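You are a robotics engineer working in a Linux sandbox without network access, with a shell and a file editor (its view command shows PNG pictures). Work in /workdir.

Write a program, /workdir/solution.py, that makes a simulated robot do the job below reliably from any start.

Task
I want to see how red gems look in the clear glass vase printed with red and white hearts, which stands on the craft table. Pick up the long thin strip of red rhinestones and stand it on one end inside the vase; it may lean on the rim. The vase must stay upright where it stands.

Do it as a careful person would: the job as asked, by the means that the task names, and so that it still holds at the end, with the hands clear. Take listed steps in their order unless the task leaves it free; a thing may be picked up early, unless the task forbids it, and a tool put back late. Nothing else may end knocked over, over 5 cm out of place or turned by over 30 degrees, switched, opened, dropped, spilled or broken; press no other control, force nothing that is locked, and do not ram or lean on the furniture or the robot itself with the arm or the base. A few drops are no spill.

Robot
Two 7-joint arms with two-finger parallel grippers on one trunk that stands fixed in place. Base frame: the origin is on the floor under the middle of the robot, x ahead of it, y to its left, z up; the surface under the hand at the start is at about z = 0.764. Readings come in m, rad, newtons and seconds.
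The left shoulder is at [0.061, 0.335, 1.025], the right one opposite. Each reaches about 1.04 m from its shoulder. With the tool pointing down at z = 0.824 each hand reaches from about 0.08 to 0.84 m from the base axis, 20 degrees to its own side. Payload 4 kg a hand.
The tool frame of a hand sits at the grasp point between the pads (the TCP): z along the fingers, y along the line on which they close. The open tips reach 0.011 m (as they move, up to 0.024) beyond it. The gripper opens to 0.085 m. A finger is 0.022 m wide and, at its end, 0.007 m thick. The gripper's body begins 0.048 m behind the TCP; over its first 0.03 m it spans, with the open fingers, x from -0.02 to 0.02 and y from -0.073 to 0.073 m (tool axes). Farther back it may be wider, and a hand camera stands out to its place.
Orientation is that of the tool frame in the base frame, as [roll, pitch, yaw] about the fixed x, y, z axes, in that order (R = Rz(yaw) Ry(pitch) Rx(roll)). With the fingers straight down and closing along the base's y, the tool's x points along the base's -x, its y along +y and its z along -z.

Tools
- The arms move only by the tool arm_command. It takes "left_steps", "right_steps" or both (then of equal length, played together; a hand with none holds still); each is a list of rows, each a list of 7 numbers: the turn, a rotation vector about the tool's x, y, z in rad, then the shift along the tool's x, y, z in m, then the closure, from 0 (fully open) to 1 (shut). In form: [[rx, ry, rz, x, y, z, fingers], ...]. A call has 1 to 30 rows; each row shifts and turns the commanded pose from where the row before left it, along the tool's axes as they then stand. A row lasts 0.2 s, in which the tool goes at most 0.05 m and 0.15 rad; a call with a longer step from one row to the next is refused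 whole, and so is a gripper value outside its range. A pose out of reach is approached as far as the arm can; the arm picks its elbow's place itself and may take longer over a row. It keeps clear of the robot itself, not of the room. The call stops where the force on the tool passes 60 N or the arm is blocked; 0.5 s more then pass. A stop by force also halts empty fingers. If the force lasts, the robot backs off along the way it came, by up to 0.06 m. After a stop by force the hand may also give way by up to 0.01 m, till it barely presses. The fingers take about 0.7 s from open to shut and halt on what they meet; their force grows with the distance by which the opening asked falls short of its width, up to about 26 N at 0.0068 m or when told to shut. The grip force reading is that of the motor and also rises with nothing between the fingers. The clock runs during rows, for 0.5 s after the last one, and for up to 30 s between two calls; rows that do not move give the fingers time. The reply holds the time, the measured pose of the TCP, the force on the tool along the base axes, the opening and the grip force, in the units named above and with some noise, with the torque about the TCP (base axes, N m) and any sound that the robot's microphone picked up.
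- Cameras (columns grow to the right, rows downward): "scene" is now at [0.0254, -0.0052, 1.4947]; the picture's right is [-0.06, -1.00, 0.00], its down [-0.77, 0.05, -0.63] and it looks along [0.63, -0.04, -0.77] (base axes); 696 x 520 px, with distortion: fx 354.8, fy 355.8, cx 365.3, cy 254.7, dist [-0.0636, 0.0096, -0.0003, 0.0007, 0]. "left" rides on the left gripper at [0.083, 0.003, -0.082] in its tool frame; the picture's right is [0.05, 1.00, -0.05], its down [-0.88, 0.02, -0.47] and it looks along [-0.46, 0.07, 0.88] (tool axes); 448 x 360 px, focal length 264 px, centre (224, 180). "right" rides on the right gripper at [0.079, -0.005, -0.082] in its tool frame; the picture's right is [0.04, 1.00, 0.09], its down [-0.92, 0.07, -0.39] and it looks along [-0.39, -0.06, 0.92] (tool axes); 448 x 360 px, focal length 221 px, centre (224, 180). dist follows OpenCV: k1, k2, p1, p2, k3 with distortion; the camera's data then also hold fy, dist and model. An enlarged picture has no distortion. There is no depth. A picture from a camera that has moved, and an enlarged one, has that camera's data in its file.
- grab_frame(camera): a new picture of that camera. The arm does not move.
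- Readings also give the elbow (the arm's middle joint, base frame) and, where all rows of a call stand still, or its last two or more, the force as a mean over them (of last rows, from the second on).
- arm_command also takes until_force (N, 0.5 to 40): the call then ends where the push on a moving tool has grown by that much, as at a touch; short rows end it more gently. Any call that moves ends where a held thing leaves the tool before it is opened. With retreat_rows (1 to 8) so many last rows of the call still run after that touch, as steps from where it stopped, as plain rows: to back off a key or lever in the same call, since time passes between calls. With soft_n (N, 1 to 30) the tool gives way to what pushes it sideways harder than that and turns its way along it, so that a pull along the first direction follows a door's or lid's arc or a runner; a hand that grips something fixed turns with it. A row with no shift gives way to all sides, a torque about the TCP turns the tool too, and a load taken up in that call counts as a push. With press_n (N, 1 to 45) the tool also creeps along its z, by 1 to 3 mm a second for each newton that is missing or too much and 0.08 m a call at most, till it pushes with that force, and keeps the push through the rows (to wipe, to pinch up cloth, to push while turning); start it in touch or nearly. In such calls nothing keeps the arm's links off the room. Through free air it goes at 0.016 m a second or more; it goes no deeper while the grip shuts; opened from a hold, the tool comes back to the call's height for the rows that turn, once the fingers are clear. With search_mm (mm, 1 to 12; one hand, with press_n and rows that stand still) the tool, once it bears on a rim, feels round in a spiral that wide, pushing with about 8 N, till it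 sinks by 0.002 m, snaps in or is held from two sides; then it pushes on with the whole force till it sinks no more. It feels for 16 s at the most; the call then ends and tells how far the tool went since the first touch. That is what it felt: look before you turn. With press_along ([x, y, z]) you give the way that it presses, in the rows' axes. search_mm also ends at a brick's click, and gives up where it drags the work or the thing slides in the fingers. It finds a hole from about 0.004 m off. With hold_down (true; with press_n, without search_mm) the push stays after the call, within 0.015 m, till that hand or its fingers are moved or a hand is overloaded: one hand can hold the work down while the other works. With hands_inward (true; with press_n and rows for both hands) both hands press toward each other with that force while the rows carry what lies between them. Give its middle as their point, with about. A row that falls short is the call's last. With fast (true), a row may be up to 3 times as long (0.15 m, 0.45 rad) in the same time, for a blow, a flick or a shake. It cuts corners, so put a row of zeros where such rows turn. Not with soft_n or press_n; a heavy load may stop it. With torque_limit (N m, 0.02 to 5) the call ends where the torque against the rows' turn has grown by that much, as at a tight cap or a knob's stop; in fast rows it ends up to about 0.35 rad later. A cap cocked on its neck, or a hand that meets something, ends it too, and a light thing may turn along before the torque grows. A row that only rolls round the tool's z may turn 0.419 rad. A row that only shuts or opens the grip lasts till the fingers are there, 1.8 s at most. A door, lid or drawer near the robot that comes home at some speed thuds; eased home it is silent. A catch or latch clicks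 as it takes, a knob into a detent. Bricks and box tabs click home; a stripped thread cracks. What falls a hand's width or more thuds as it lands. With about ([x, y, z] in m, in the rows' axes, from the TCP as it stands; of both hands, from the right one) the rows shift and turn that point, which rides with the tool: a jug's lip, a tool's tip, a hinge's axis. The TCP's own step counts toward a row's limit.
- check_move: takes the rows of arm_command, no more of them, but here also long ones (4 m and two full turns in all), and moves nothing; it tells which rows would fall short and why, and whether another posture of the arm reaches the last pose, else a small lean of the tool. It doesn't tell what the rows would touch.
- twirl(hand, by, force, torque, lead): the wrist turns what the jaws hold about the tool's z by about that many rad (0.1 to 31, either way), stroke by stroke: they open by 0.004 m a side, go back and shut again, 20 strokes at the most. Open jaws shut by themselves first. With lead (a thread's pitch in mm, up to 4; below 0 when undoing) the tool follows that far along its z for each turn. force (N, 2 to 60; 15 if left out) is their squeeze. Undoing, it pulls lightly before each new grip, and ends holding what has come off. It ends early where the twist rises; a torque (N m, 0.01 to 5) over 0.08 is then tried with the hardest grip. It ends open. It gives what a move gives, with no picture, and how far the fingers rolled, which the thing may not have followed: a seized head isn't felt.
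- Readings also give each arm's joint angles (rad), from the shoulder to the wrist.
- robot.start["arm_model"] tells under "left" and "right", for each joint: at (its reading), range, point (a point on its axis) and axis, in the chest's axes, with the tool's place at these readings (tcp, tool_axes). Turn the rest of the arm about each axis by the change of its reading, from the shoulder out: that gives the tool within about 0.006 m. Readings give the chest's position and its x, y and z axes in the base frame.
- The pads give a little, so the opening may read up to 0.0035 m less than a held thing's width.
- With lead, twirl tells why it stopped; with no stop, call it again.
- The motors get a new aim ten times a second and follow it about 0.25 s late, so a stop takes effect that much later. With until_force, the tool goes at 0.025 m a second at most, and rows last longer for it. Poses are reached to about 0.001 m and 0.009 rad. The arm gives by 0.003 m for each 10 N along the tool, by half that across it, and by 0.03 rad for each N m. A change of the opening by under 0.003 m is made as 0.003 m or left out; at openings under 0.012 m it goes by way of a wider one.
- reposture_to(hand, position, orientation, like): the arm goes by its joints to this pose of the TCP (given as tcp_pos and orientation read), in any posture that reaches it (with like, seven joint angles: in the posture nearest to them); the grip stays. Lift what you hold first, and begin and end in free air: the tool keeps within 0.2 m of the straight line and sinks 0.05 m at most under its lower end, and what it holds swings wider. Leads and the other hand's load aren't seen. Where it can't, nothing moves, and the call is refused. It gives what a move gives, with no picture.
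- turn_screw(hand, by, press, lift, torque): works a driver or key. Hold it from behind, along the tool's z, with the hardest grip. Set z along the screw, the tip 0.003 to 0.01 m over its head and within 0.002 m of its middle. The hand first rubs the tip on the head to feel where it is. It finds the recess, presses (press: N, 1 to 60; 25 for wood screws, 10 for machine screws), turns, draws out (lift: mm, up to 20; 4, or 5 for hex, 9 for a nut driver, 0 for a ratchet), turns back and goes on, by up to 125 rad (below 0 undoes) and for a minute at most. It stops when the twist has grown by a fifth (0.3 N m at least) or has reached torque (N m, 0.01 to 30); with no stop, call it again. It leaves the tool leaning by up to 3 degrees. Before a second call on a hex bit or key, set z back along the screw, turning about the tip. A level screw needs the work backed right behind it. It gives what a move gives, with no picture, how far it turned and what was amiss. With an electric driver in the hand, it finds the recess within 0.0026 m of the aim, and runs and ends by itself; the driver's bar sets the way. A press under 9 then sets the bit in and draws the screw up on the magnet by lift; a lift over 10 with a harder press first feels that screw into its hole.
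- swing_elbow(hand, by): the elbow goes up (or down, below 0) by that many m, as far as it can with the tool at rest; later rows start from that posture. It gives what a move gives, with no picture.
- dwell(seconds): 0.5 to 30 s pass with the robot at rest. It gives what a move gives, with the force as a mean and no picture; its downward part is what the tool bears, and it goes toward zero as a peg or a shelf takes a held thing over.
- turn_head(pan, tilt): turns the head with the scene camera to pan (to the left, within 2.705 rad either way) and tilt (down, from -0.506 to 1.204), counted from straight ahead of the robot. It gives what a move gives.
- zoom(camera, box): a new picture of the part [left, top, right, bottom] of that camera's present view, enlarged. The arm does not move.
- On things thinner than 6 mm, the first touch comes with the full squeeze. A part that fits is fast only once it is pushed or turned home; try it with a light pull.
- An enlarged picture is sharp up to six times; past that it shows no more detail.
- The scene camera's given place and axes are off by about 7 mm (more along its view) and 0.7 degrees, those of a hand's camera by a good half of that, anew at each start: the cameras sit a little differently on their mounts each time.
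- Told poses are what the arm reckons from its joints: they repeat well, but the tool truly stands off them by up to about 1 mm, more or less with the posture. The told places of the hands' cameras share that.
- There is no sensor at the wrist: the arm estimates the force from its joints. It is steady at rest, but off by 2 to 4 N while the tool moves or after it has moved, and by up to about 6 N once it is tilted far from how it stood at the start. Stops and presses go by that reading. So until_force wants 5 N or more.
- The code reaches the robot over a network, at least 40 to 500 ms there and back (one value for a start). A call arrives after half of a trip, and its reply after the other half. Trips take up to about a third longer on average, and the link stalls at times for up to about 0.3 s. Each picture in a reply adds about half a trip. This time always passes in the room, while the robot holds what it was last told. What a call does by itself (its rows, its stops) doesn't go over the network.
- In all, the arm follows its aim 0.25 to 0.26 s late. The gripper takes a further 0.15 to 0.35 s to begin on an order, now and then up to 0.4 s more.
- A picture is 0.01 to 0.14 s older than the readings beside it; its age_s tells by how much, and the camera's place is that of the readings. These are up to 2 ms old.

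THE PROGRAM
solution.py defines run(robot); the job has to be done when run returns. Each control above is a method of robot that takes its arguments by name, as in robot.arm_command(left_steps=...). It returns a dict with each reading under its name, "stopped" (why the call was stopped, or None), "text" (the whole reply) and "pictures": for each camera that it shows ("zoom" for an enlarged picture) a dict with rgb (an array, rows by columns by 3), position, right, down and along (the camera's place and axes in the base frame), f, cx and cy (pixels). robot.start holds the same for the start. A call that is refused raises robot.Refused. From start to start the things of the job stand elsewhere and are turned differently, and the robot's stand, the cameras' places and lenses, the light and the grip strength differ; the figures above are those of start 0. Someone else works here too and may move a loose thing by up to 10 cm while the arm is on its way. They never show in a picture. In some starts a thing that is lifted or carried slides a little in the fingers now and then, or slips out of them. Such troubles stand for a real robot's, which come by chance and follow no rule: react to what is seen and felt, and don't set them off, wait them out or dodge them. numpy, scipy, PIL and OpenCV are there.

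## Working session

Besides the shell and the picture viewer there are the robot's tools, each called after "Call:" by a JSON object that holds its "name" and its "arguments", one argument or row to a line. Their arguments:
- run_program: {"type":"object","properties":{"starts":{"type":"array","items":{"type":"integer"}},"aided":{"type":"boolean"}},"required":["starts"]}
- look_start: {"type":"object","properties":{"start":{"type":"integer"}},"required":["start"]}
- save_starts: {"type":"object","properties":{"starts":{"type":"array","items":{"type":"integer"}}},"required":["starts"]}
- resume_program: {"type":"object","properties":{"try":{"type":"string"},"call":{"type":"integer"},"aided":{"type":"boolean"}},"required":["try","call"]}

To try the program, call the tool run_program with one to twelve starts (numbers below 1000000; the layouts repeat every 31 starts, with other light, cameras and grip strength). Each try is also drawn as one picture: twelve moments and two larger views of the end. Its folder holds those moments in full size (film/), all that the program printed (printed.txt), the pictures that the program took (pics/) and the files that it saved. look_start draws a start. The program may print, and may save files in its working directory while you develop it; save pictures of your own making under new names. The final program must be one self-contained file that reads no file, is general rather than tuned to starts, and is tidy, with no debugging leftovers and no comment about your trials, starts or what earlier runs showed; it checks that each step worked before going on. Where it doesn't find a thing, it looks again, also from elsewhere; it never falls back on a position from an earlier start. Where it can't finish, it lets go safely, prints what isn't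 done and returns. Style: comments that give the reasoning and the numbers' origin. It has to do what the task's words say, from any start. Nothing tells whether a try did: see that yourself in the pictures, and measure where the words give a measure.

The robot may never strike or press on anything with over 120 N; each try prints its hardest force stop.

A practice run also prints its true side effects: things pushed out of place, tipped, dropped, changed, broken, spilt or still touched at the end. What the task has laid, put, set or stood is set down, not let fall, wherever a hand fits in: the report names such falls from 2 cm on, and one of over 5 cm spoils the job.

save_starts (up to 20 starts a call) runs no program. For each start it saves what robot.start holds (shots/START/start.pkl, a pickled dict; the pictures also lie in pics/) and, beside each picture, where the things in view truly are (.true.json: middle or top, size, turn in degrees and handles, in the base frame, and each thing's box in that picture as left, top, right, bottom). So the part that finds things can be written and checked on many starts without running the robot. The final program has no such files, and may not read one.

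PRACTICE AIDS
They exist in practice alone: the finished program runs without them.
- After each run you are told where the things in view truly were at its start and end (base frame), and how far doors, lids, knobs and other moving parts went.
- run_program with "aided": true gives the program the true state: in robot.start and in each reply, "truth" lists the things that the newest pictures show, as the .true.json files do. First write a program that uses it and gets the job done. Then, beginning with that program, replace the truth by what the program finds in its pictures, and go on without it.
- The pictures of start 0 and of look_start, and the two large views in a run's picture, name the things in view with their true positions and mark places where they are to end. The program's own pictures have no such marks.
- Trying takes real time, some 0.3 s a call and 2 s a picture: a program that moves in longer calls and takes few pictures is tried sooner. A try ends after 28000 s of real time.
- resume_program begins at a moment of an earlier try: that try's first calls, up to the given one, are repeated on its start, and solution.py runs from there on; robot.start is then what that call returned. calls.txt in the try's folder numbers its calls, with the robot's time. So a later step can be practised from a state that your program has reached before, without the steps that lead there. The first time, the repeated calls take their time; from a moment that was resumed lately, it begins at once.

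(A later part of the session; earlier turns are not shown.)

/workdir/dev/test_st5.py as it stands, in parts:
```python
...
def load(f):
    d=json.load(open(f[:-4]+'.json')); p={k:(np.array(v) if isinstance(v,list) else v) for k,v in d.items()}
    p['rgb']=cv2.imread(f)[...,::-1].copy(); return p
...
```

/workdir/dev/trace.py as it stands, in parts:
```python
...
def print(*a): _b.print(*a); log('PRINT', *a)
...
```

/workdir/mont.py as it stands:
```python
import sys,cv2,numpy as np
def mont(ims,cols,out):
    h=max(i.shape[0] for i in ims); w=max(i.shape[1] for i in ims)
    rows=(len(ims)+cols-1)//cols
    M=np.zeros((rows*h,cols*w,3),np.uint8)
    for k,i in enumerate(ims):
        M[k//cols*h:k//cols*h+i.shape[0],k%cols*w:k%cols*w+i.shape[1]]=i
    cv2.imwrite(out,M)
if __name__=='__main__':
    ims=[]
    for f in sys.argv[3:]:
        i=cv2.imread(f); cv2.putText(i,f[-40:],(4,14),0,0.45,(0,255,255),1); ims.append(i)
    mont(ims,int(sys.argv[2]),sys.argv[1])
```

View /tmp/end.png

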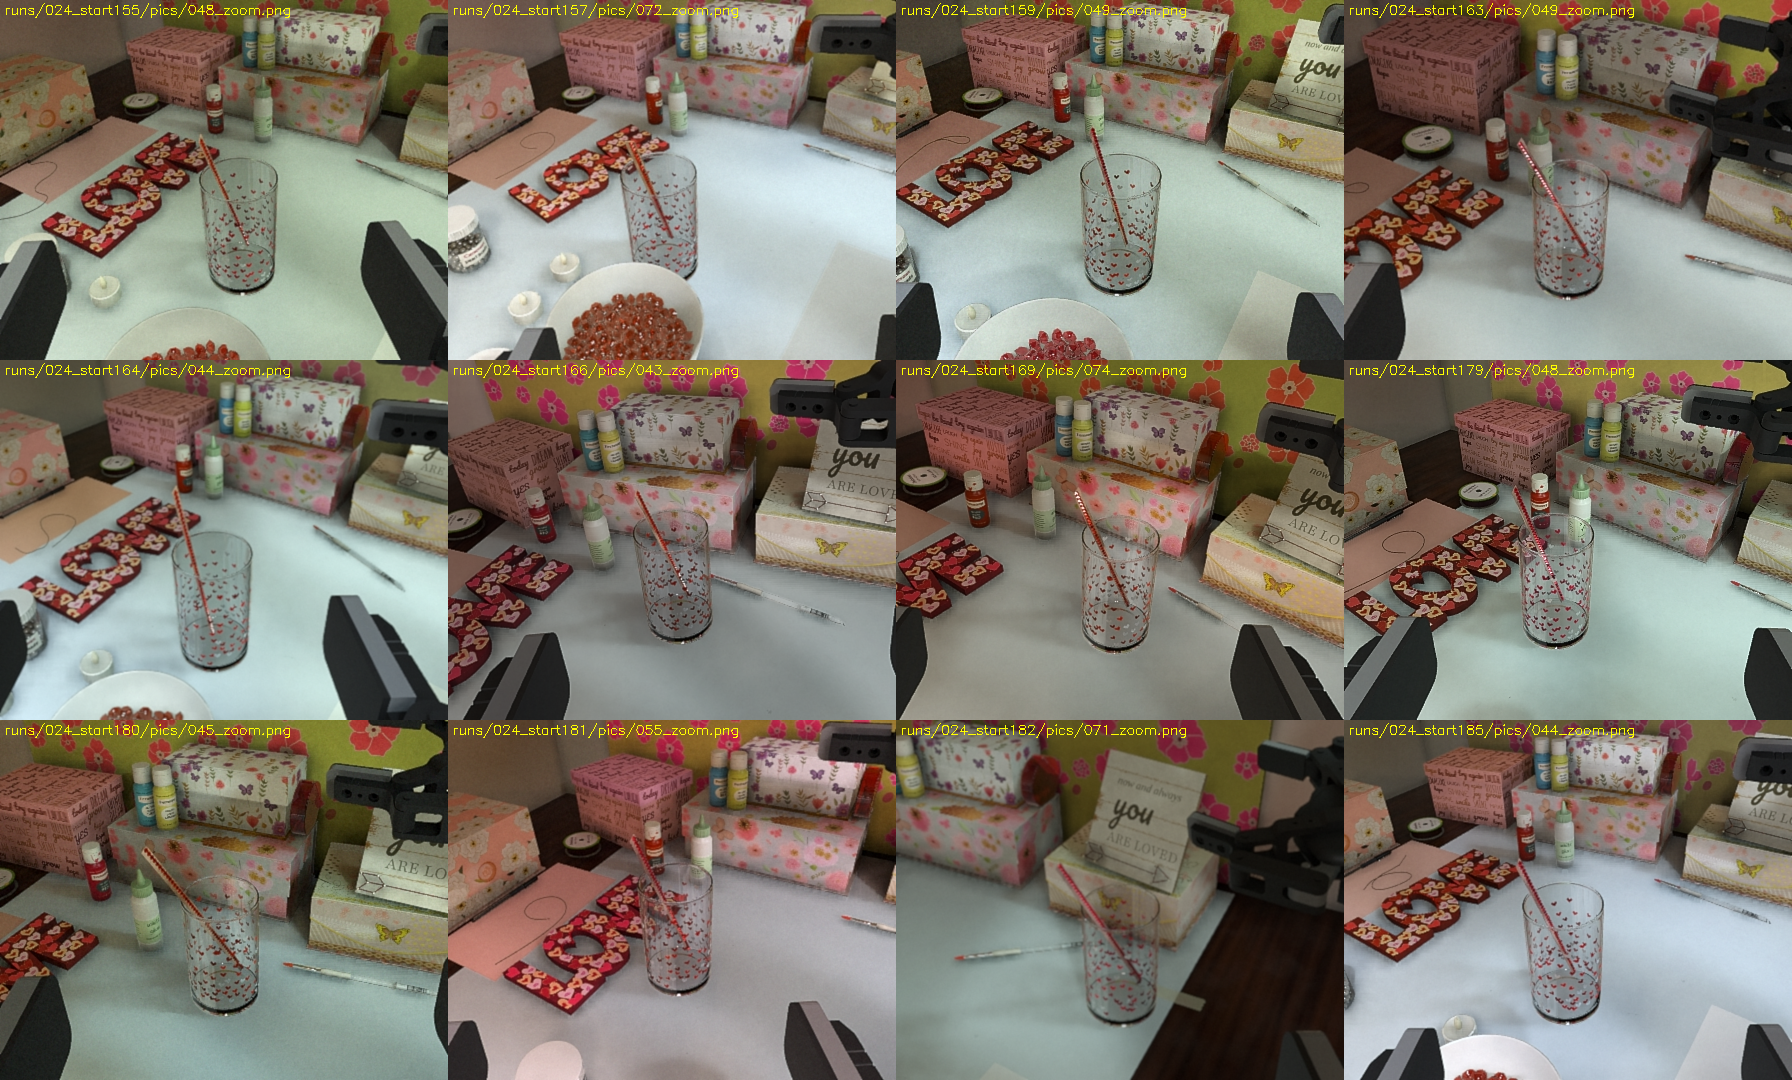

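Call:
{"name": "run_program", "arguments": {
  "starts": [31001,31003,31005,31006,31007,31010,31012,31013,31015,31017,31023,31029]
}}

```text
start 31001: the program ran to its end; ended at 73 s after 36 calls; force stops 0; side effects: none; picture: runs/025_start31001/film.png
truly, at the start (base frame, m): rhinestone strip middle [0.66, -0.097, 0.77], turned 179.0 degrees; heart print vase middle [0.844, -0.055, 0.842], turned -84.0 degrees; string art plaque middle [0.739, -0.335, 0.929], turned 175.0 degrees; white paper strip middle [0.698, 0.124, 0.769], its own corners [[0.64, 0.264, 0.769], [0.631, -0.011, 0.769], [0.756, -0.015, 0.769], [0.765, 0.26, 0.769]], 100% lying open; easel strut middle [0.736, -0.374, 0.904], turned to 45.2 degrees (shut 0.0, open 45.0)
truly, at the end (base frame, m): rhinestone strip middle [0.839, -0.029, 0.898], turned 103.0 degrees; heart print vase middle [0.844, -0.055, 0.842], turned -84.0 degrees; white paper strip middle [0.698, 0.124, 0.769], its own corners [[0.64, 0.264, 0.769], [0.631, -0.011, 0.769], [0.756, -0.015, 0.769], [0.765, 0.26, 0.769]], 100% lying open; teaspoon middle [0.726, 0.323, 0.776], turned 1.0 degrees; gem bowl middle [0.874, 0.254, 0.808], turned -71.0 degrees; string art plaque middle [0.739, -0.335, 0.929], turned 175.0 degrees; butterfly box flap middle [0.763, -0.29, 0.825], turned to -0.0 degrees (shut 0.0, open 95.0); butterfly box lid middle [0.766, -0.364, 0.855], turned to -0.0 degrees (shut 0.0, open 115.0); paint brush middle [0.87, -0.225, 0.773], turned -9.0 degrees; white paper sheet middle [0.765, 0.472, 0.769], its own corners [[0.616, 0.567, 0.769], [0.636, 0.352, 0.769], [0.914, 0.377, 0.769], [0.894, 0.592, 0.769]], 100% lying open
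truly, parts that move: easel strut turns from 0 (shut) to 45 (open) degrees: 45.2 at the start, 45.2 to 45.2 on the way, 45.2 at the end; butterfly box flap turns from 0 (shut) to 95 (open) degrees: -0 at the start, -0 to -0 on the way, -0 at the end; butterfly box lid turns from 0 (shut) to 115 (open) degrees: -0 at the start, -0 to -0 on the way, -0 at the end; rose print box flap turns from 0 (shut) to 95 (open) degrees: 0 at the start, 0 to 0 on the way, 0 at the end; bead case lid turns from 0 (shut) to 130 (open) degrees: -0 at the start, -0 to -0 on the way, -0 at the end
Done: the strip stands in the vase.

start 31003: the program ran to its end; ended at 86 s after 46 calls; force stops 0; side effects: none; picture: runs/025_start31003/film.png
truly, at the start (base frame, m): rhinestone strip middle [0.673, -0.228, 0.756], turned -1.0 degrees; heart print vase middle [0.86, -0.096, 0.827], turned -102.0 degrees; string art plaque middle [0.726, -0.468, 0.91], turned 154.0 degrees; easel strut middle [0.71, -0.501, 0.887], turned to 45.2 degrees (shut 0.0, open 45.0)
truly, at the end (base frame, m): rhinestone strip middle [0.857, -0.07, 0.883], turned -87.0 degrees; heart print vase middle [0.86, -0.096, 0.827], turned -102.0 degrees; white paper strip middle [0.733, -0.029, 0.755], its own corners [[0.696, 0.117, 0.755], [0.648, -0.154, 0.755], [0.771, -0.176, 0.755], [0.819, 0.095, 0.755]], 100% lying open; teaspoon middle [0.788, 0.156, 0.762], turned -18.0 degrees; white paper sheet middle [0.849, 0.305, 0.755], its own corners [[0.716, 0.42, 0.755], [0.704, 0.205, 0.755], [0.983, 0.19, 0.755], [0.994, 0.406, 0.755]], 100% lying open; gem bowl middle [0.932, 0.085, 0.794], turned -96.0 degrees; string art plaque middle [0.726, -0.468, 0.91], turned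 154.0 degrees
truly, parts that move: easel strut turns from 0 (shut) to 45 (open) degrees: 45.2 at the start, 45.2 to 45.2 on the way, 45.2 at the end; butterfly box flap turns from 0 (shut) to 95 (open) degrees: -0 at the start, -0 to -0 on the way, -0 at the end; butterfly box lid turns from 0 (shut) to 115 (open) degrees: -0 at the start, -0 to -0 on the way, -0 at the end
Done: the strip stands in the vase.

start 31005: the program ran to its end; ended at 74 s after 38 calls; force stops 0; side effects: none; picture: runs/025_start31005/film.png
truly, at the start (base frame, m): rhinestone strip middle [0.619, -0.144, 0.754], turned 12.0 degrees; heart print vase middle [0.96, -0.072, 0.826], turned -37.0 degrees; string art plaque middle [0.663, -0.403, 0.907], turned 172.0 degrees
truly, at the end (base frame, m): rhinestone strip middle [0.958, -0.046, 0.882], turned -80.0 degrees; heart print vase middle [0.96, -0.072, 0.826], turned -37.0 degrees; gem bowl middle [0.859, 0.168, 0.792], turned -144.0 degrees; teaspoon middle [0.721, 0.239, 0.76], turned -4.0 degrees; white paper strip middle [0.668, 0.04, 0.753], its own corners [[0.616, 0.182, 0.753], [0.595, -0.092, 0.753], [0.719, -0.102, 0.753], [0.741, 0.172, 0.753]], 100% lying open; paint dish middle [0.941, 0.282, 0.767], turned -122.0 degrees; jar lid middle [1.043, 0.13, 0.82], turned -85.0 degrees; white paper sheet middle [0.751, 0.384, 0.753], its own corners [[0.607, 0.486, 0.753], [0.616, 0.27, 0.753], [0.895, 0.282, 0.753], [0.885, 0.498, 0.753]], 100% lying open; LED tea light middle [0.973, 0.095, 0.771], turned -64.0 degrees; pearl bead jar middle [1.043, 0.13, 0.788], turned -85.0 degrees; LED tea light middle [1.031, 0.205, 0.771], turned -49.0 degrees; nozzle cap middle [1.047, -0.302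, 0.863], turned -98.0 degrees; paint brush middle [0.731, -0.287, 0.757], turned -33.0 degrees; string art plaque middle [0.663, -0.403, 0.907], turned 172.0 degrees; butterfly box flap middle [0.689, -0.359, 0.809], turned to -0.0 degrees (shut 0.0, open 95.0); round bead case middle [0.857, -0.448, 0.895], turned -97.0 degrees
truly, parts that move: butterfly box flap turns from 0 (shut) to 95 (open) degrees: -0 at the start, -0 to -0 on the way, -0 at the end; butterfly box lid turns from 0 (shut) to 115 (open) degrees: -0 at the start, -0 to -0 on the way, -0 at the end; rose print box flap turns from 0 (shut) to 95 (open) degrees: 0 at the start, 0 to 0 on the way, 0 at the end
Done: the strip stands in the vase.

start 31006: the program ran to its end; ended at 66 s after 34 calls; force stops 0; side effects: none; picture: runs/025_start31006/film.png
truly, at the start (base frame, m): rhinestone strip middle [0.637, -0.165, 0.759], turned -2.0 degrees; heart print vase middle [0.978, -0.098, 0.831], turned -158.0 degrees
truly, at the end (base frame, m): rhinestone strip middle [0.975, -0.072, 0.887], turned -92.0 degrees; heart print vase middle [0.978, -0.098, 0.831], turned -158.0 degrees; gem bowl middle [0.877, 0.183, 0.797], turned -142.0 degrees; teaspoon middle [0.766, 0.261, 0.765], turned 2.0 degrees; white paper strip middle [0.702, 0.056, 0.758], its own corners [[0.649, 0.197, 0.758], [0.63, -0.077, 0.758], [0.755, -0.086, 0.758], [0.773, 0.189, 0.758]], 100% lying open; LED tea light middle [0.96, 0.098, 0.775], turned -44.0 degrees; string art plaque middle [0.744, -0.402, 0.914], turned 169.0 degrees; white paper sheet middle [0.781, 0.401, 0.758], its own corners [[0.635, 0.501, 0.758], [0.647, 0.285, 0.758], [0.926, 0.301, 0.758], [0.914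, 0.516, 0.758]], 100% lying open; paint dish middle [0.991, 0.334, 0.771], turned -144.0 degrees; paint brush middle [0.823, -0.296, 0.762], turned -13.0 degrees; butterfly box flap middle [0.772, -0.359, 0.814], turned to -0.0 degrees (shut 0.0, open 95.0); nozzle cap middle [1.08, -0.299, 0.867], turned -91.0 degrees; LED tea light middle [1.069, 0.199, 0.775], turned -64.0 degrees; rinse cup middle [1.102, 0.274, 0.801], turned -64.0 degrees; jar lid middle [1.15, 0.196, 0.824], turned -37.0 degrees
truly, parts that move: butterfly box flap turns from 0 (shut) to 95 (open) degrees: -0 at the start, -0 to -0 on the way, -0 at the end; butterfly box lid turns from 0 (shut) to 115 (open) degrees: -0 at the start, -0 to -0 on the way, -0 at the end; rose print box flap turns from 0 (shut) to 95 (open) degrees: 0 at the start, 0 to 0 on the way, 0 at the end
Done: the strip stands in the vase.

start 31007: the program ran to its end; ended at 141 s after 72 calls; force stops 0; side effects: none; picture: runs/025_start31007/film.png
truly, at the start (base frame, m): rhinestone strip middle [0.639, -0.202, 0.765], turned -13.0 degrees; heart print vase middle [0.956, -0.093, 0.837], turned 89.0 degrees; string art plaque middle [0.705, -0.419, 0.925], turned 167.0 degrees; easel strut middle [0.696, -0.459, 0.9], turned to 45.2 degrees (shut 0.0, open 45.0); butterfly box lid middle [0.727, -0.452, 0.85], turned to -0.0 degrees (shut 0.0, open 115.0); butterfly box flap middle [0.734, -0.379, 0.82], turned to -0.0 degrees (shut 0.0, open 95.0)
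truly, at the end (base frame, m): rhinestone strip middle [0.952, -0.067, 0.89], turned -84.0 degrees; heart print vase middle [0.956, -0.093, 0.837], turned 89.0 degrees; gem bowl middle [0.911, 0.152, 0.803], turned -89.0 degrees; teaspoon middle [0.79, 0.226, 0.771], turned -4.0 degrees; white paper strip middle [0.705, 0.028, 0.764], its own corners [[0.667, 0.174, 0.764], [0.62, -0.097, 0.764], [0.743, -0.118, 0.764], [0.79, 0.153, 0.764]], 100% lying open; white paper sheet middle [0.819, 0.364, 0.764], its own corners [[0.685, 0.478, 0.764], [0.675, 0.262, 0.764], [0.953, 0.249, 0.764], [0.964, 0.465, 0.764]], 100% lying open; LED tea light middle [1.008, 0.059, 0.781], turned -48.0 degrees; paint dish middle [1.054, 0.238, 0.777], turned -132.0 degrees; string art plaque middle [0.705, -0.419, 0.925], turned 167.0 degrees; LED tea light middle [1.084, 0.135, 0.781], turned -53.0 degrees; butterfly box flap middle [0.734, -0.379, 0.82], turned to -0.0 degrees (shut 0.0, open 95.0); jar lid middle [1.15, 0.079, 0.83], turned -72.0 degrees; paint brush middle [0.727, -0.345, 0.768], turned -2.0 degrees
truly, parts that move: easel strut turns from 0 (shut) to 45 (open) degrees: 45.2 at the start, 45.2 to 45.2 on the way, 45.2 at the end; butterfly box lid turns from 0 (shut) to 115 (open) degrees: -0 at the start, -0 to -0 on the way, -0 at the end; butterfly box flap turns from 0 (shut) to 95 (open) degrees: -0 at the start, -0 to -0 on the way, -0 at the end; rose print box flap turns from 0 (shut) to 95 (open) degrees: 0 at the start, 0 to 0 on the way, 0 at the end
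Done: the strip stands in the vase.

start 31010: the program ran to its end; ended at 105 s after 52 calls; force stops 0; side effects: none; picture: runs/025_start31010/film.png
truly, at the start (base frame, m): rhinestone strip middle [0.606, -0.186, 0.758], turned 164.0 degrees; heart print vase middle [0.819, -0.117, 0.829], turned 96.0 degrees; string art plaque middle [0.657, -0.45, 0.917], turned 168.0 degrees
truly, at the end (base frame, m): rhinestone strip middle [0.82, -0.091, 0.885], turned 85.0 degrees; heart print vase middle [0.819, -0.117, 0.829], turned 96.0 degrees; teaspoon middle [0.736, 0.196, 0.763], turned -3.0 degrees; white paper strip middle [0.653, -0.002, 0.757], its own corners [[0.613, 0.144, 0.757], [0.57, -0.128, 0.757], [0.693, -0.148, 0.757], [0.737, 0.124, 0.757]], 100% lying open; gem bowl middle [0.841, 0.109, 0.796], turned -109.0 degrees; white paper sheet middle [0.764, 0.334, 0.757], its own corners [[0.629, 0.448, 0.757], [0.62, 0.232, 0.757], [0.899, 0.221, 0.757], [0.907, 0.437, 0.757]], 100% lying open; string art plaque middle [0.657, -0.45, 0.917], turned 168.0 degrees; butterfly box flap middle [0.686, -0.409, 0.812], turned to -0.0 degrees (shut 0.0, open 95.0); paint brush middle [0.735, -0.357, 0.76], turned 13.0 degrees; LED tea light middle [0.954, 0.028, 0.774], turned -125.0 degrees
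truly, parts that move: easel strut turns from 0 (shut) to 45 (open) degrees: 45.2 at the start, 45.2 to 45.2 on the way, 45.2 at the end; butterfly box flap turns from 0 (shut) to 95 (open) degrees: -0 at the start, -0 to -0 on the way, -0 at the end; butterfly box lid turns from 0 (shut) to 115 (open) degrees: -0 at the start, -0 to -0 on the way, -0 at the end; rose print box flap turns from 0 (shut) to 95 (open) degrees: 0 at the start, 0 to 0 on the way, 0 at the end
Done: the strip stands in the vase.

start 31012: the program ran to its end; ended at 74 s after 40 calls; force stops 0; side effects: none; picture: runs/025_start31012/film.png
truly, at the start (base frame, m): rhinestone strip middle [0.601, -0.093, 0.751], turned 165.0 degrees; heart print vase middle [0.95, 0.11, 0.823], turned -28.0 degrees; string art plaque middle [0.708, -0.303, 0.909], turned 162.0 degrees; easel strut middle [0.696, -0.34, 0.885], turned to 45.2 degrees (shut 0.0, open 45.0); butterfly box lid middle [0.727, -0.338, 0.836], turned to -0.0 degrees (shut 0.0, open 115.0); butterfly box flap middle [0.741, -0.265, 0.806], turned to -0.0 degrees (shut 0.0, open 95.0)
truly, at the end (base frame, m): rhinestone strip middle [0.94, 0.133, 0.879], turned 113.0 degrees; heart print vase middle [0.95, 0.11, 0.823], turned -28.0 degrees; gem bowl middle [0.83, 0.273, 0.789], turned -56.0 degrees; teaspoon middle [0.687, 0.341, 0.757], turned -1.0 degrees; paint dish middle [0.92, 0.427, 0.764], turned -97.0 degrees; white paper sheet middle [0.707, 0.484, 0.75], its own corners [[0.556, 0.574, 0.75], [0.582, 0.359, 0.75], [0.859, 0.394, 0.75], [0.832, 0.608, 0.75]], 100% lying open; jar lid middle [1.041, 0.268, 0.817], turned -142.0 degrees; LED tea light middle [0.993, 0.339,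 0.768], turned -54.0 degrees; LED tea light middle [0.946, 0.229, 0.768], turned -75.0 degrees; white paper strip middle [0.652, 0.134, 0.75], its own corners [[0.589, 0.271, 0.75], [0.59, -0.004, 0.75], [0.715, -0.004, 0.75], [0.714, 0.271, 0.75]], 100% lying open; large wooden heart middle [0.953, 0.532, 0.753], turned -94.0 degrees; pearl bead jar middle [1.041, 0.268, 0.785], turned -142.0 degrees; rinse cup middle [1.083, 0.387, 0.793], turned -81.0 degrees; gem tray middle [0.839, 0.669, 0.756], turned -86.0 degrees; sponge middle [0.63, 0.654, 0.766]; paint brush middle [0.767, -0.193, 0.754], turned -20.0 degrees
truly, parts that move: easel strut turns from 0 (shut) to 45 (open) degrees: 45.2 at the start, 45.2 to 45.2 on the way, 45.2 at the end; butterfly box lid turns from 0 (shut) to 115 (open) degrees: -0 at the start, -0 to -0 on the way, -0 at the end; butterfly box flap turns from 0 (shut) to 95 (open) degrees: -0 at the start, -0 to -0 on the way, -0 at the end
Done: the strip stands in the vase.

start 31013: the program ran to its end; ended at 139 s after 78 calls; force stops 0; side effects: none; picture: runs/025_start31013/film.png
truly, at the start (base frame, m): rhinestone strip middle [0.637, -0.201, 0.77], turned 0.0 degrees; heart print vase middle [0.897, -0.015, 0.841], turned -144.0 degrees; string art plaque middle [0.751, -0.346, 0.927], turned 168.0 degrees
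truly, at the end (base frame, m): rhinestone strip middle [0.889, 0.009, 0.897], turned -77.0 degrees; heart print vase middle [0.897, -0.015, 0.841], turned -144.0 degrees; gem bowl middle [0.872, 0.248, 0.808], turned -108.0 degrees; teaspoon middle [0.71, 0.3, 0.776], turned 6.0 degrees; white paper strip middle [0.683, 0.099, 0.769], its own corners [[0.621, 0.237, 0.769], [0.62, -0.038, 0.769], [0.745, -0.039, 0.769], [0.746, 0.236, 0.769]], 100% lying open; white paper sheet middle [0.741, 0.449, 0.769], its own corners [[0.589, 0.54, 0.769], [0.615, 0.325, 0.769], [0.892, 0.358, 0.769], [0.867, 0.572, 0.769]], 100% lying open; paint dish middle [0.934, 0.394, 0.782], turned -91.0 degrees; string art plaque middle [0.751, -0.346, 0.927], turned 168.0 degrees; LED tea light middle [1.015, 0.215, 0.786], turned -95.0 degrees; LED tea light middle [1.02, 0.297, 0.786], turned -65.0 degrees; paint brush middle [0.783, -0.243, 0.773], turned 12.0 degrees; butterfly box flap middle [0.78, -0.304, 0.824], turned to -0.0 degrees (shut 0.0, open 95.0); easel strut middle [0.742, -0.384, 0.903], turned to 45.2 degrees (shut 0.0, open 45.0); jar lid middle [1.125, 0.266, 0.835], turned -88.0 degrees; rinse cup middle [1.073, 0.372, 0.811], turned -115.0 degrees
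truly, parts that move: easel strut turns from 0 (shut) to 45 (open) degrees: 45.2 at the start, 45.2 to 45.2 on the way, 45.2 at the end; butterfly box lid turns from 0 (shut) to 115 (open) degrees: -0 at the start, -0 to -0 on the way, -0 at the end; butterfly box flap turns from 0 (shut) to 95 (open) degrees: -0 at the start, -0 to -0 on the way, -0 at the end; rose print box flap turns from 0 (shut) to 95 (open) degrees: 0 at the start, 0 to 0 on the way, 0 at the end
Done: the strip stands in the vase.

start 31015: the program ran to its end; ended at 87 s after 36 calls; force stops 0; side effects: none; picture: runs/025_start31015/film.png
truly, at the start (base frame, m): rhinestone strip middle [0.632, -0.251, 0.755], turned -152.0 degrees; heart print vase middle [0.976, -0.071, 0.826], turned 84.0 degrees; string art plaque middle [0.68, -0.438, 0.913], turned 170.0 degrees; white paper strip middle [0.699, 0.012, 0.754], its own corners [[0.66, 0.158, 0.754], [0.615, -0.114, 0.754], [0.739, -0.134, 0.754], [0.783, 0.138, 0.754]], 100% lying open
truly, at the end (base frame, m): rhinestone strip middle [0.97, -0.046, 0.882], turned 95.0 degrees; heart print vase middle [0.976, -0.071, 0.826], turned 84.0 degrees; gem bowl middle [0.891, 0.121, 0.793], turned -124.0 degrees; teaspoon middle [0.779, 0.2, 0.761], turned 4.0 degrees; white paper strip middle [0.699, 0.012, 0.754], its own corners [[0.66, 0.158, 0.754], [0.615, -0.114, 0.754], [0.739, -0.134, 0.754], [0.783, 0.138, 0.754]], 100% lying open; white paper sheet middle [0.811, 0.348, 0.754], its own corners [[0.676, 0.462, 0.754], [0.667, 0.246, 0.754], [0.946, 0.235, 0.754], [0.954, 0.45, 0.754]], 100% lying open; paint dish middle [0.997, 0.219, 0.767], turned -63.0 degrees; LED tea light middle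 [1.016, 0.055, 0.771], turned -124.0 degrees; LED tea light middle [1.062, 0.162, 0.771], turned -143.0 degrees; nozzle cap middle [1.04, -0.342, 0.863], turned -122.0 degrees
truly, parts that move: butterfly box flap turns from 0 (shut) to 95 (open) degrees: -0 at the start, -0 to -0 on the way, -0 at the end; butterfly box lid turns from 0 (shut) to 115 (open) degrees: -0 at the start, -0 to -0 on the way, -0 at the end; bead case lid turns from 0 (shut) to 130 (open) degrees: -0 at the start, -0 to -0 on the way, -0 at the end
Done: the strip stands in the vase.

start 31017: the program ran to its end; ended at 87 s after 46 calls; force stops 0; side effects: none; picture: runs/025_start31017/film.png
truly, at the start (base frame, m): rhinestone strip middle [0.639, -0.227, 0.757], turned 42.0 degrees; heart print vase middle [0.837, -0.052, 0.828], turned -178.0 degrees; string art plaque middle [0.687, -0.454, 0.912], turned 173.0 degrees; butterfly box lid middle [0.712, -0.484, 0.841], turned to -0.0 degrees (shut 0.0, open 115.0)
truly, at the end (base frame, m): rhinestone strip middle [0.837, -0.026, 0.884], turned -88.0 degrees; heart print vase middle [0.837, -0.052, 0.828], turned -178.0 degrees; white paper strip middle [0.705, 0.01, 0.756], its own corners [[0.66, 0.154, 0.756], [0.625, -0.118, 0.756], [0.749, -0.134, 0.756], [0.784, 0.138, 0.756]], 100% lying open; teaspoon middle [0.782, 0.211, 0.763], turned -1.0 degrees; gem bowl middle [0.894, 0.128, 0.795], turned -110.0 degrees; white paper sheet middle [0.805, 0.35, 0.756], its own corners [[0.666, 0.458, 0.756], [0.665, 0.242, 0.756], [0.944, 0.241, 0.756], [0.945, 0.457, 0.756]], 100% lying open
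truly, parts that move: butterfly box lid turns from 0 (shut) to 115 (open) degrees: -0 at the start, -0 to -0 on the way, -0 at the end; butterfly box flap turns from 0 (shut) to 95 (open) degrees: -0 at the start, -0 to -0 on the way, -0 at the end; bead case lid turns from 0 (shut) to 130 (open) degrees: -0 at the start, -0 to -0 on the way, -0 at the end
Done: the strip stands in the vase.

start 31023: the program ran to its end; ended at 71 s after 39 calls; force stops 0; side effects: none; picture: runs/025_start31023/film.png
truly, at the start (base frame, m): rhinestone strip middle [0.769, -0.199, 0.768], turned -13.0 degrees; heart print vase middle [1.049, -0.147, 0.84], turned 105.0 degrees; white paper strip middle [0.681, 0.125, 0.767], its own corners [[0.624, 0.265, 0.767], [0.613, -0.01, 0.767], [0.737, -0.015, 0.767], [0.749, 0.26, 0.767]], 100% lying open
truly, at the end (base frame, m): rhinestone strip middle [1.046, -0.122, 0.896], turned -86.0 degrees; heart print vase middle [1.049, -0.147, 0.84], turned 105.0 degrees; nozzle cap middle [1.119, -0.22, 0.876], turned -117.0 degrees; gem bowl middle [0.866, 0.261, 0.806], turned -119.0 degrees; bottle cap middle [1.124, -0.327, 0.953], turned -126.0 degrees; wild flower box lid middle [1.036, -0.389, 0.945], turned 180.0 degrees; round bead case middle [0.923, -0.392, 0.908], turned -90.0 degrees; string art plaque middle [0.722, -0.338, 0.92], turned 177.0 degrees; bead case lid middle [0.923, -0.416, 0.927], turned to -0.0 degrees (shut 0.0, open 130.0); rose print box flap middle [1.063, -0.292, 0.839], turned to 0.0 degrees (shut 0.0, open 95.0); bottle cap middle [1.159, -0.327, 0.953], turned -125.0 degrees; paint bottle middle [1.124, -0.327, 0.912], turned -126.0 degrees; wild flower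 box middle [1.036, -0.389, 0.916], turned 180.0 degrees; LED tea light middle [1.004, 0.195, 0.784], turned -66.0 degrees; butterfly box flap middle [0.744, -0.292, 0.823], turned to -0.0 degrees (shut 0.0, open 95.0); glue bottle middle [1.119, -0.22, 0.818], turned -117.0 degrees
truly, parts that move: easel strut turns from 0 (shut) to 45 (open) degrees: 45.2 at the start, 45.2 to 45.2 on the way, 45.2 at the end; butterfly box flap turns from 0 (shut) to 95 (open) degrees: -0 at the start, -0 to -0 on the way, -0 at the end; butterfly box lid turns from 0 (shut) to 115 (open) degrees: -0 at the start, -0 to -0 on the way, -0 at the end; bead case lid turns from 0 (shut) to 130 (open) degrees: -0 at the start, -0 to -0 on the way, -0 at the end; rose print box flap turns from 0 (shut) to 95 (open) degrees: 0 at the start, 0 to 0 on the way, 0 at the end; rose print box lid turns from 0 (shut) to 115 (open) degrees: -0 at the start, -0 to -0 on the way, -0 at the end
Done: the strip stands in the vase.

start 31029: the program ran to its end; ended at 66 s after 38 calls; force stops 0; side effects: none; picture: runs/025_start31029/film.png
truly, at the start (base frame, m): rhinestone strip middle [0.809, -0.138, 0.769], turned 0.0 degrees; heart print vase middle [0.805, 0.065, 0.84], turned 16.0 degrees
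truly, at the end (base frame, m): rhinestone strip middle [0.792, 0.087, 0.896], turned -65.0 degrees; heart print vase middle [0.805, 0.065, 0.84], turned 16.0 degrees; teaspoon middle [0.746, 0.294, 0.775], turned 2.0 degrees; gem bowl middle [0.863, 0.216, 0.807], turned -90.0 degrees; white paper strip middle [0.679, 0.09, 0.768], its own corners [[0.627, 0.232, 0.768], [0.606, -0.043, 0.768], [0.731, -0.052, 0.768], [0.752, 0.222, 0.768]], 100% lying open; white paper sheet middle [0.762, 0.434, 0.768], its own corners [[0.617, 0.536, 0.768], [0.627, 0.32, 0.768], [0.906, 0.333, 0.768], [0.896, 0.548, 0.768]], 100% lying open; sponge middle [0.698, 0.61, 0.784]; paint dish middle [0.997, 0.343, 0.781], turned -104.0 degrees; LED tea light middle [0.965, 0.119, 0.785], turned -138.0 degrees
truly, parts that move: easel strut turns from 0 (shut) to 45 (open) degrees: 45.2 at the start, 45.2 to 45.2 on the way, 45.2 at the end; butterfly box flap turns from 0 (shut) to 95 (open) degrees: -0 at the start, -0 to -0 on the way, -0 at the end; butterfly box lid turns from 0 (shut) to 115 (open) degrees: -0 at the start, -0 to -0 on the way, -0 at the end; bead case lid turns from 0 (shut) to 130 (open) degrees: -0 at the start, -0 to -0 on the way, -0 at the end
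Done: the strip stands in the vase.
```

```bash
cd /workdir && python3 mont.py /tmp/end.png 4 $(for d in runs/025_*; do ls $d/pics/*_zoom.png | tail -1; done); python3 mont.py /tmp/m.png 3 $(ls runs/025_start31012/pics/*_right.png | tail -6); cmp solution.py runs/025_start31029/solution.py && echo same
```

```text
same
```

View /tmp/end.png

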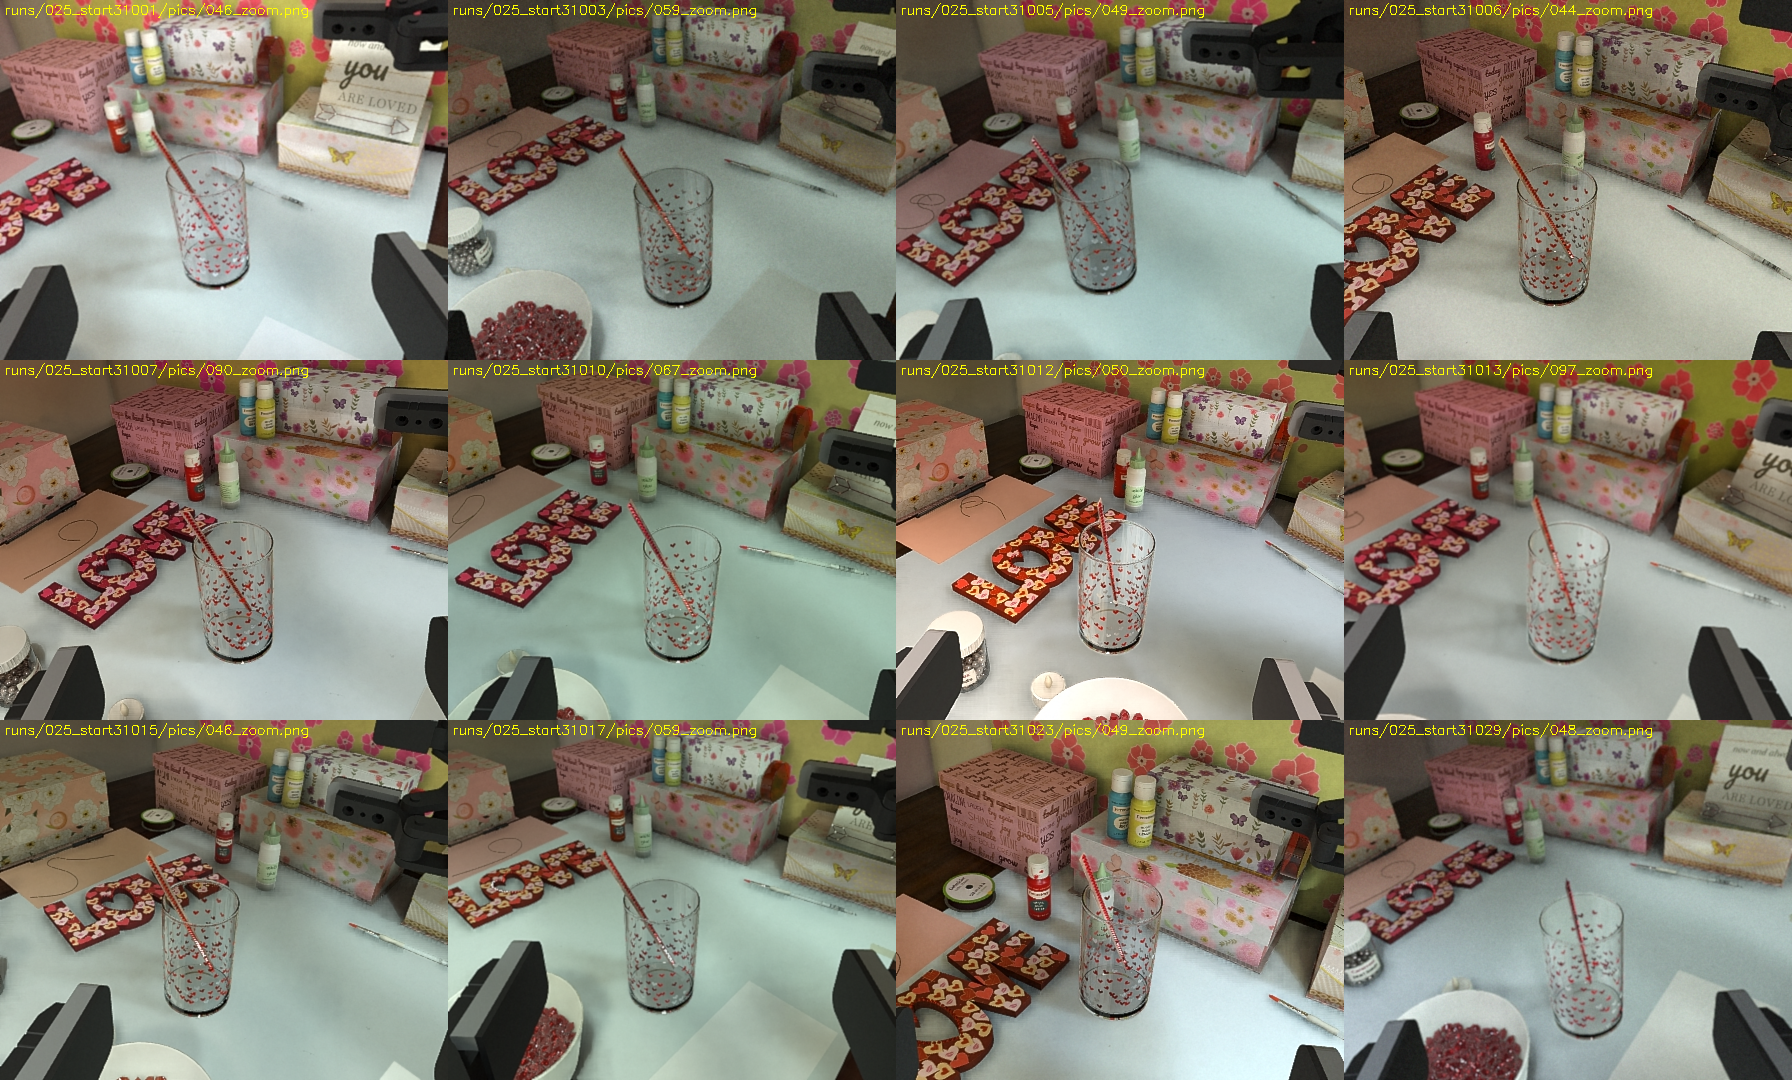

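View /tmp/m.png

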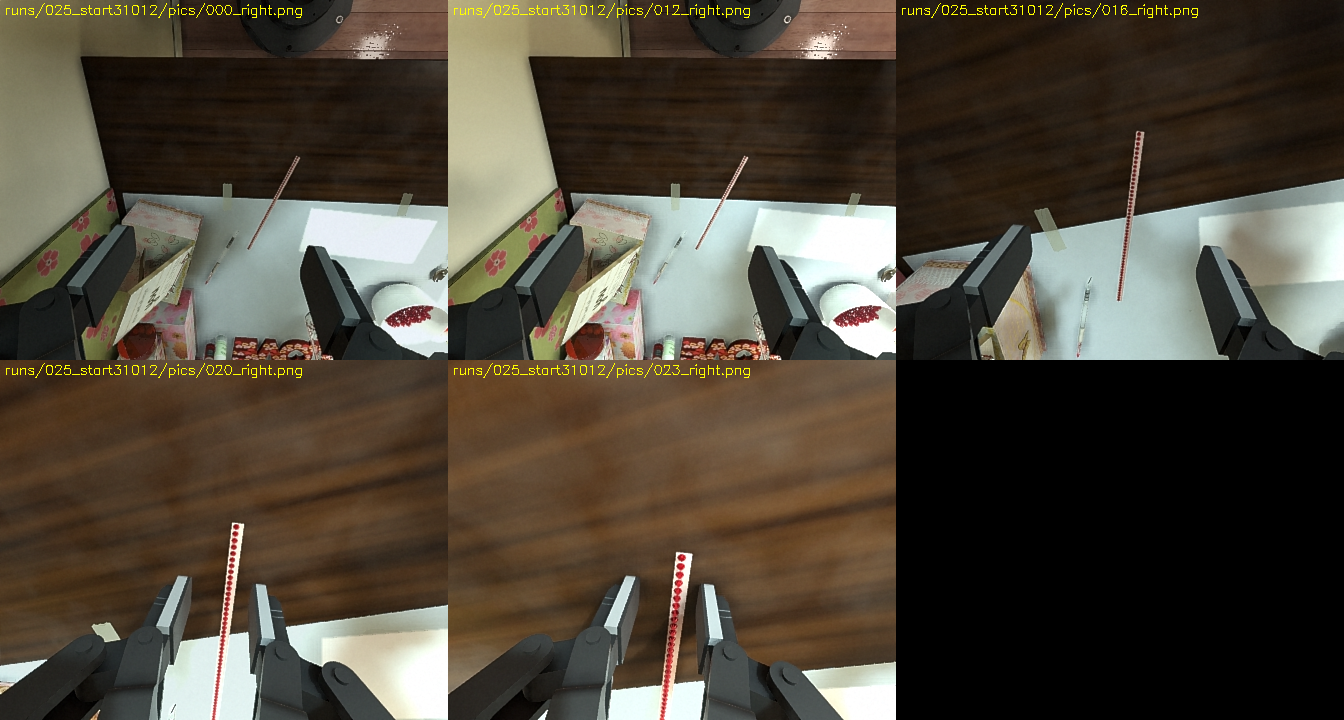

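```bash
cd /workdir && python3 - <<'E'
import json,glob
for f in glob.glob('shots/12/**/*.true.json',recursive=True):
    d=json.load(open(f)); d=d if isinstance(d,list) else d['things']
    print([t['centre'] for t in d if t['name']=='white paper strip'])
E
cmp solution.py dev/final_v3.py && tail -32 solution.py
```

```text
[[0.652, 0.134, 0.75]]
[[0.652, 0.134, 0.75]]
[[0.652, 0.134, 0.75]]
        if self.holds_strip():
            self.put_back()
        self.let_go()

    def attempt(self):
        self.make_safe()
        self.empty_view = None  # the arm's shadows have shifted since
        # A strip that was let go, or lost over the vase, may be standing already.
        if self.strip_stands():
            return
        self.take_strip()
        self.swing_round()
        self.set_down(self.hang_into_vase())
        self.let_go()
        if not self.strip_stands():
            raise Setback("the strip is not seen to stand in the vase")


def run(robot):
    job = Job(robot)
    for _ in range(ATTEMPTS):
        try:
            job.attempt()
            print("Done: the strip stands in the vase.")
            return
        except (Setback, robot.Refused) as trouble:
            print(f"Setback: {trouble}.")
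    try:
        job.make_safe()
    except (Setback, robot.Refused) as trouble:
        print(f"The right hand could not be freed: {trouble}.")
    print("Not done: the strip is not seen to stand in the vase.")
```

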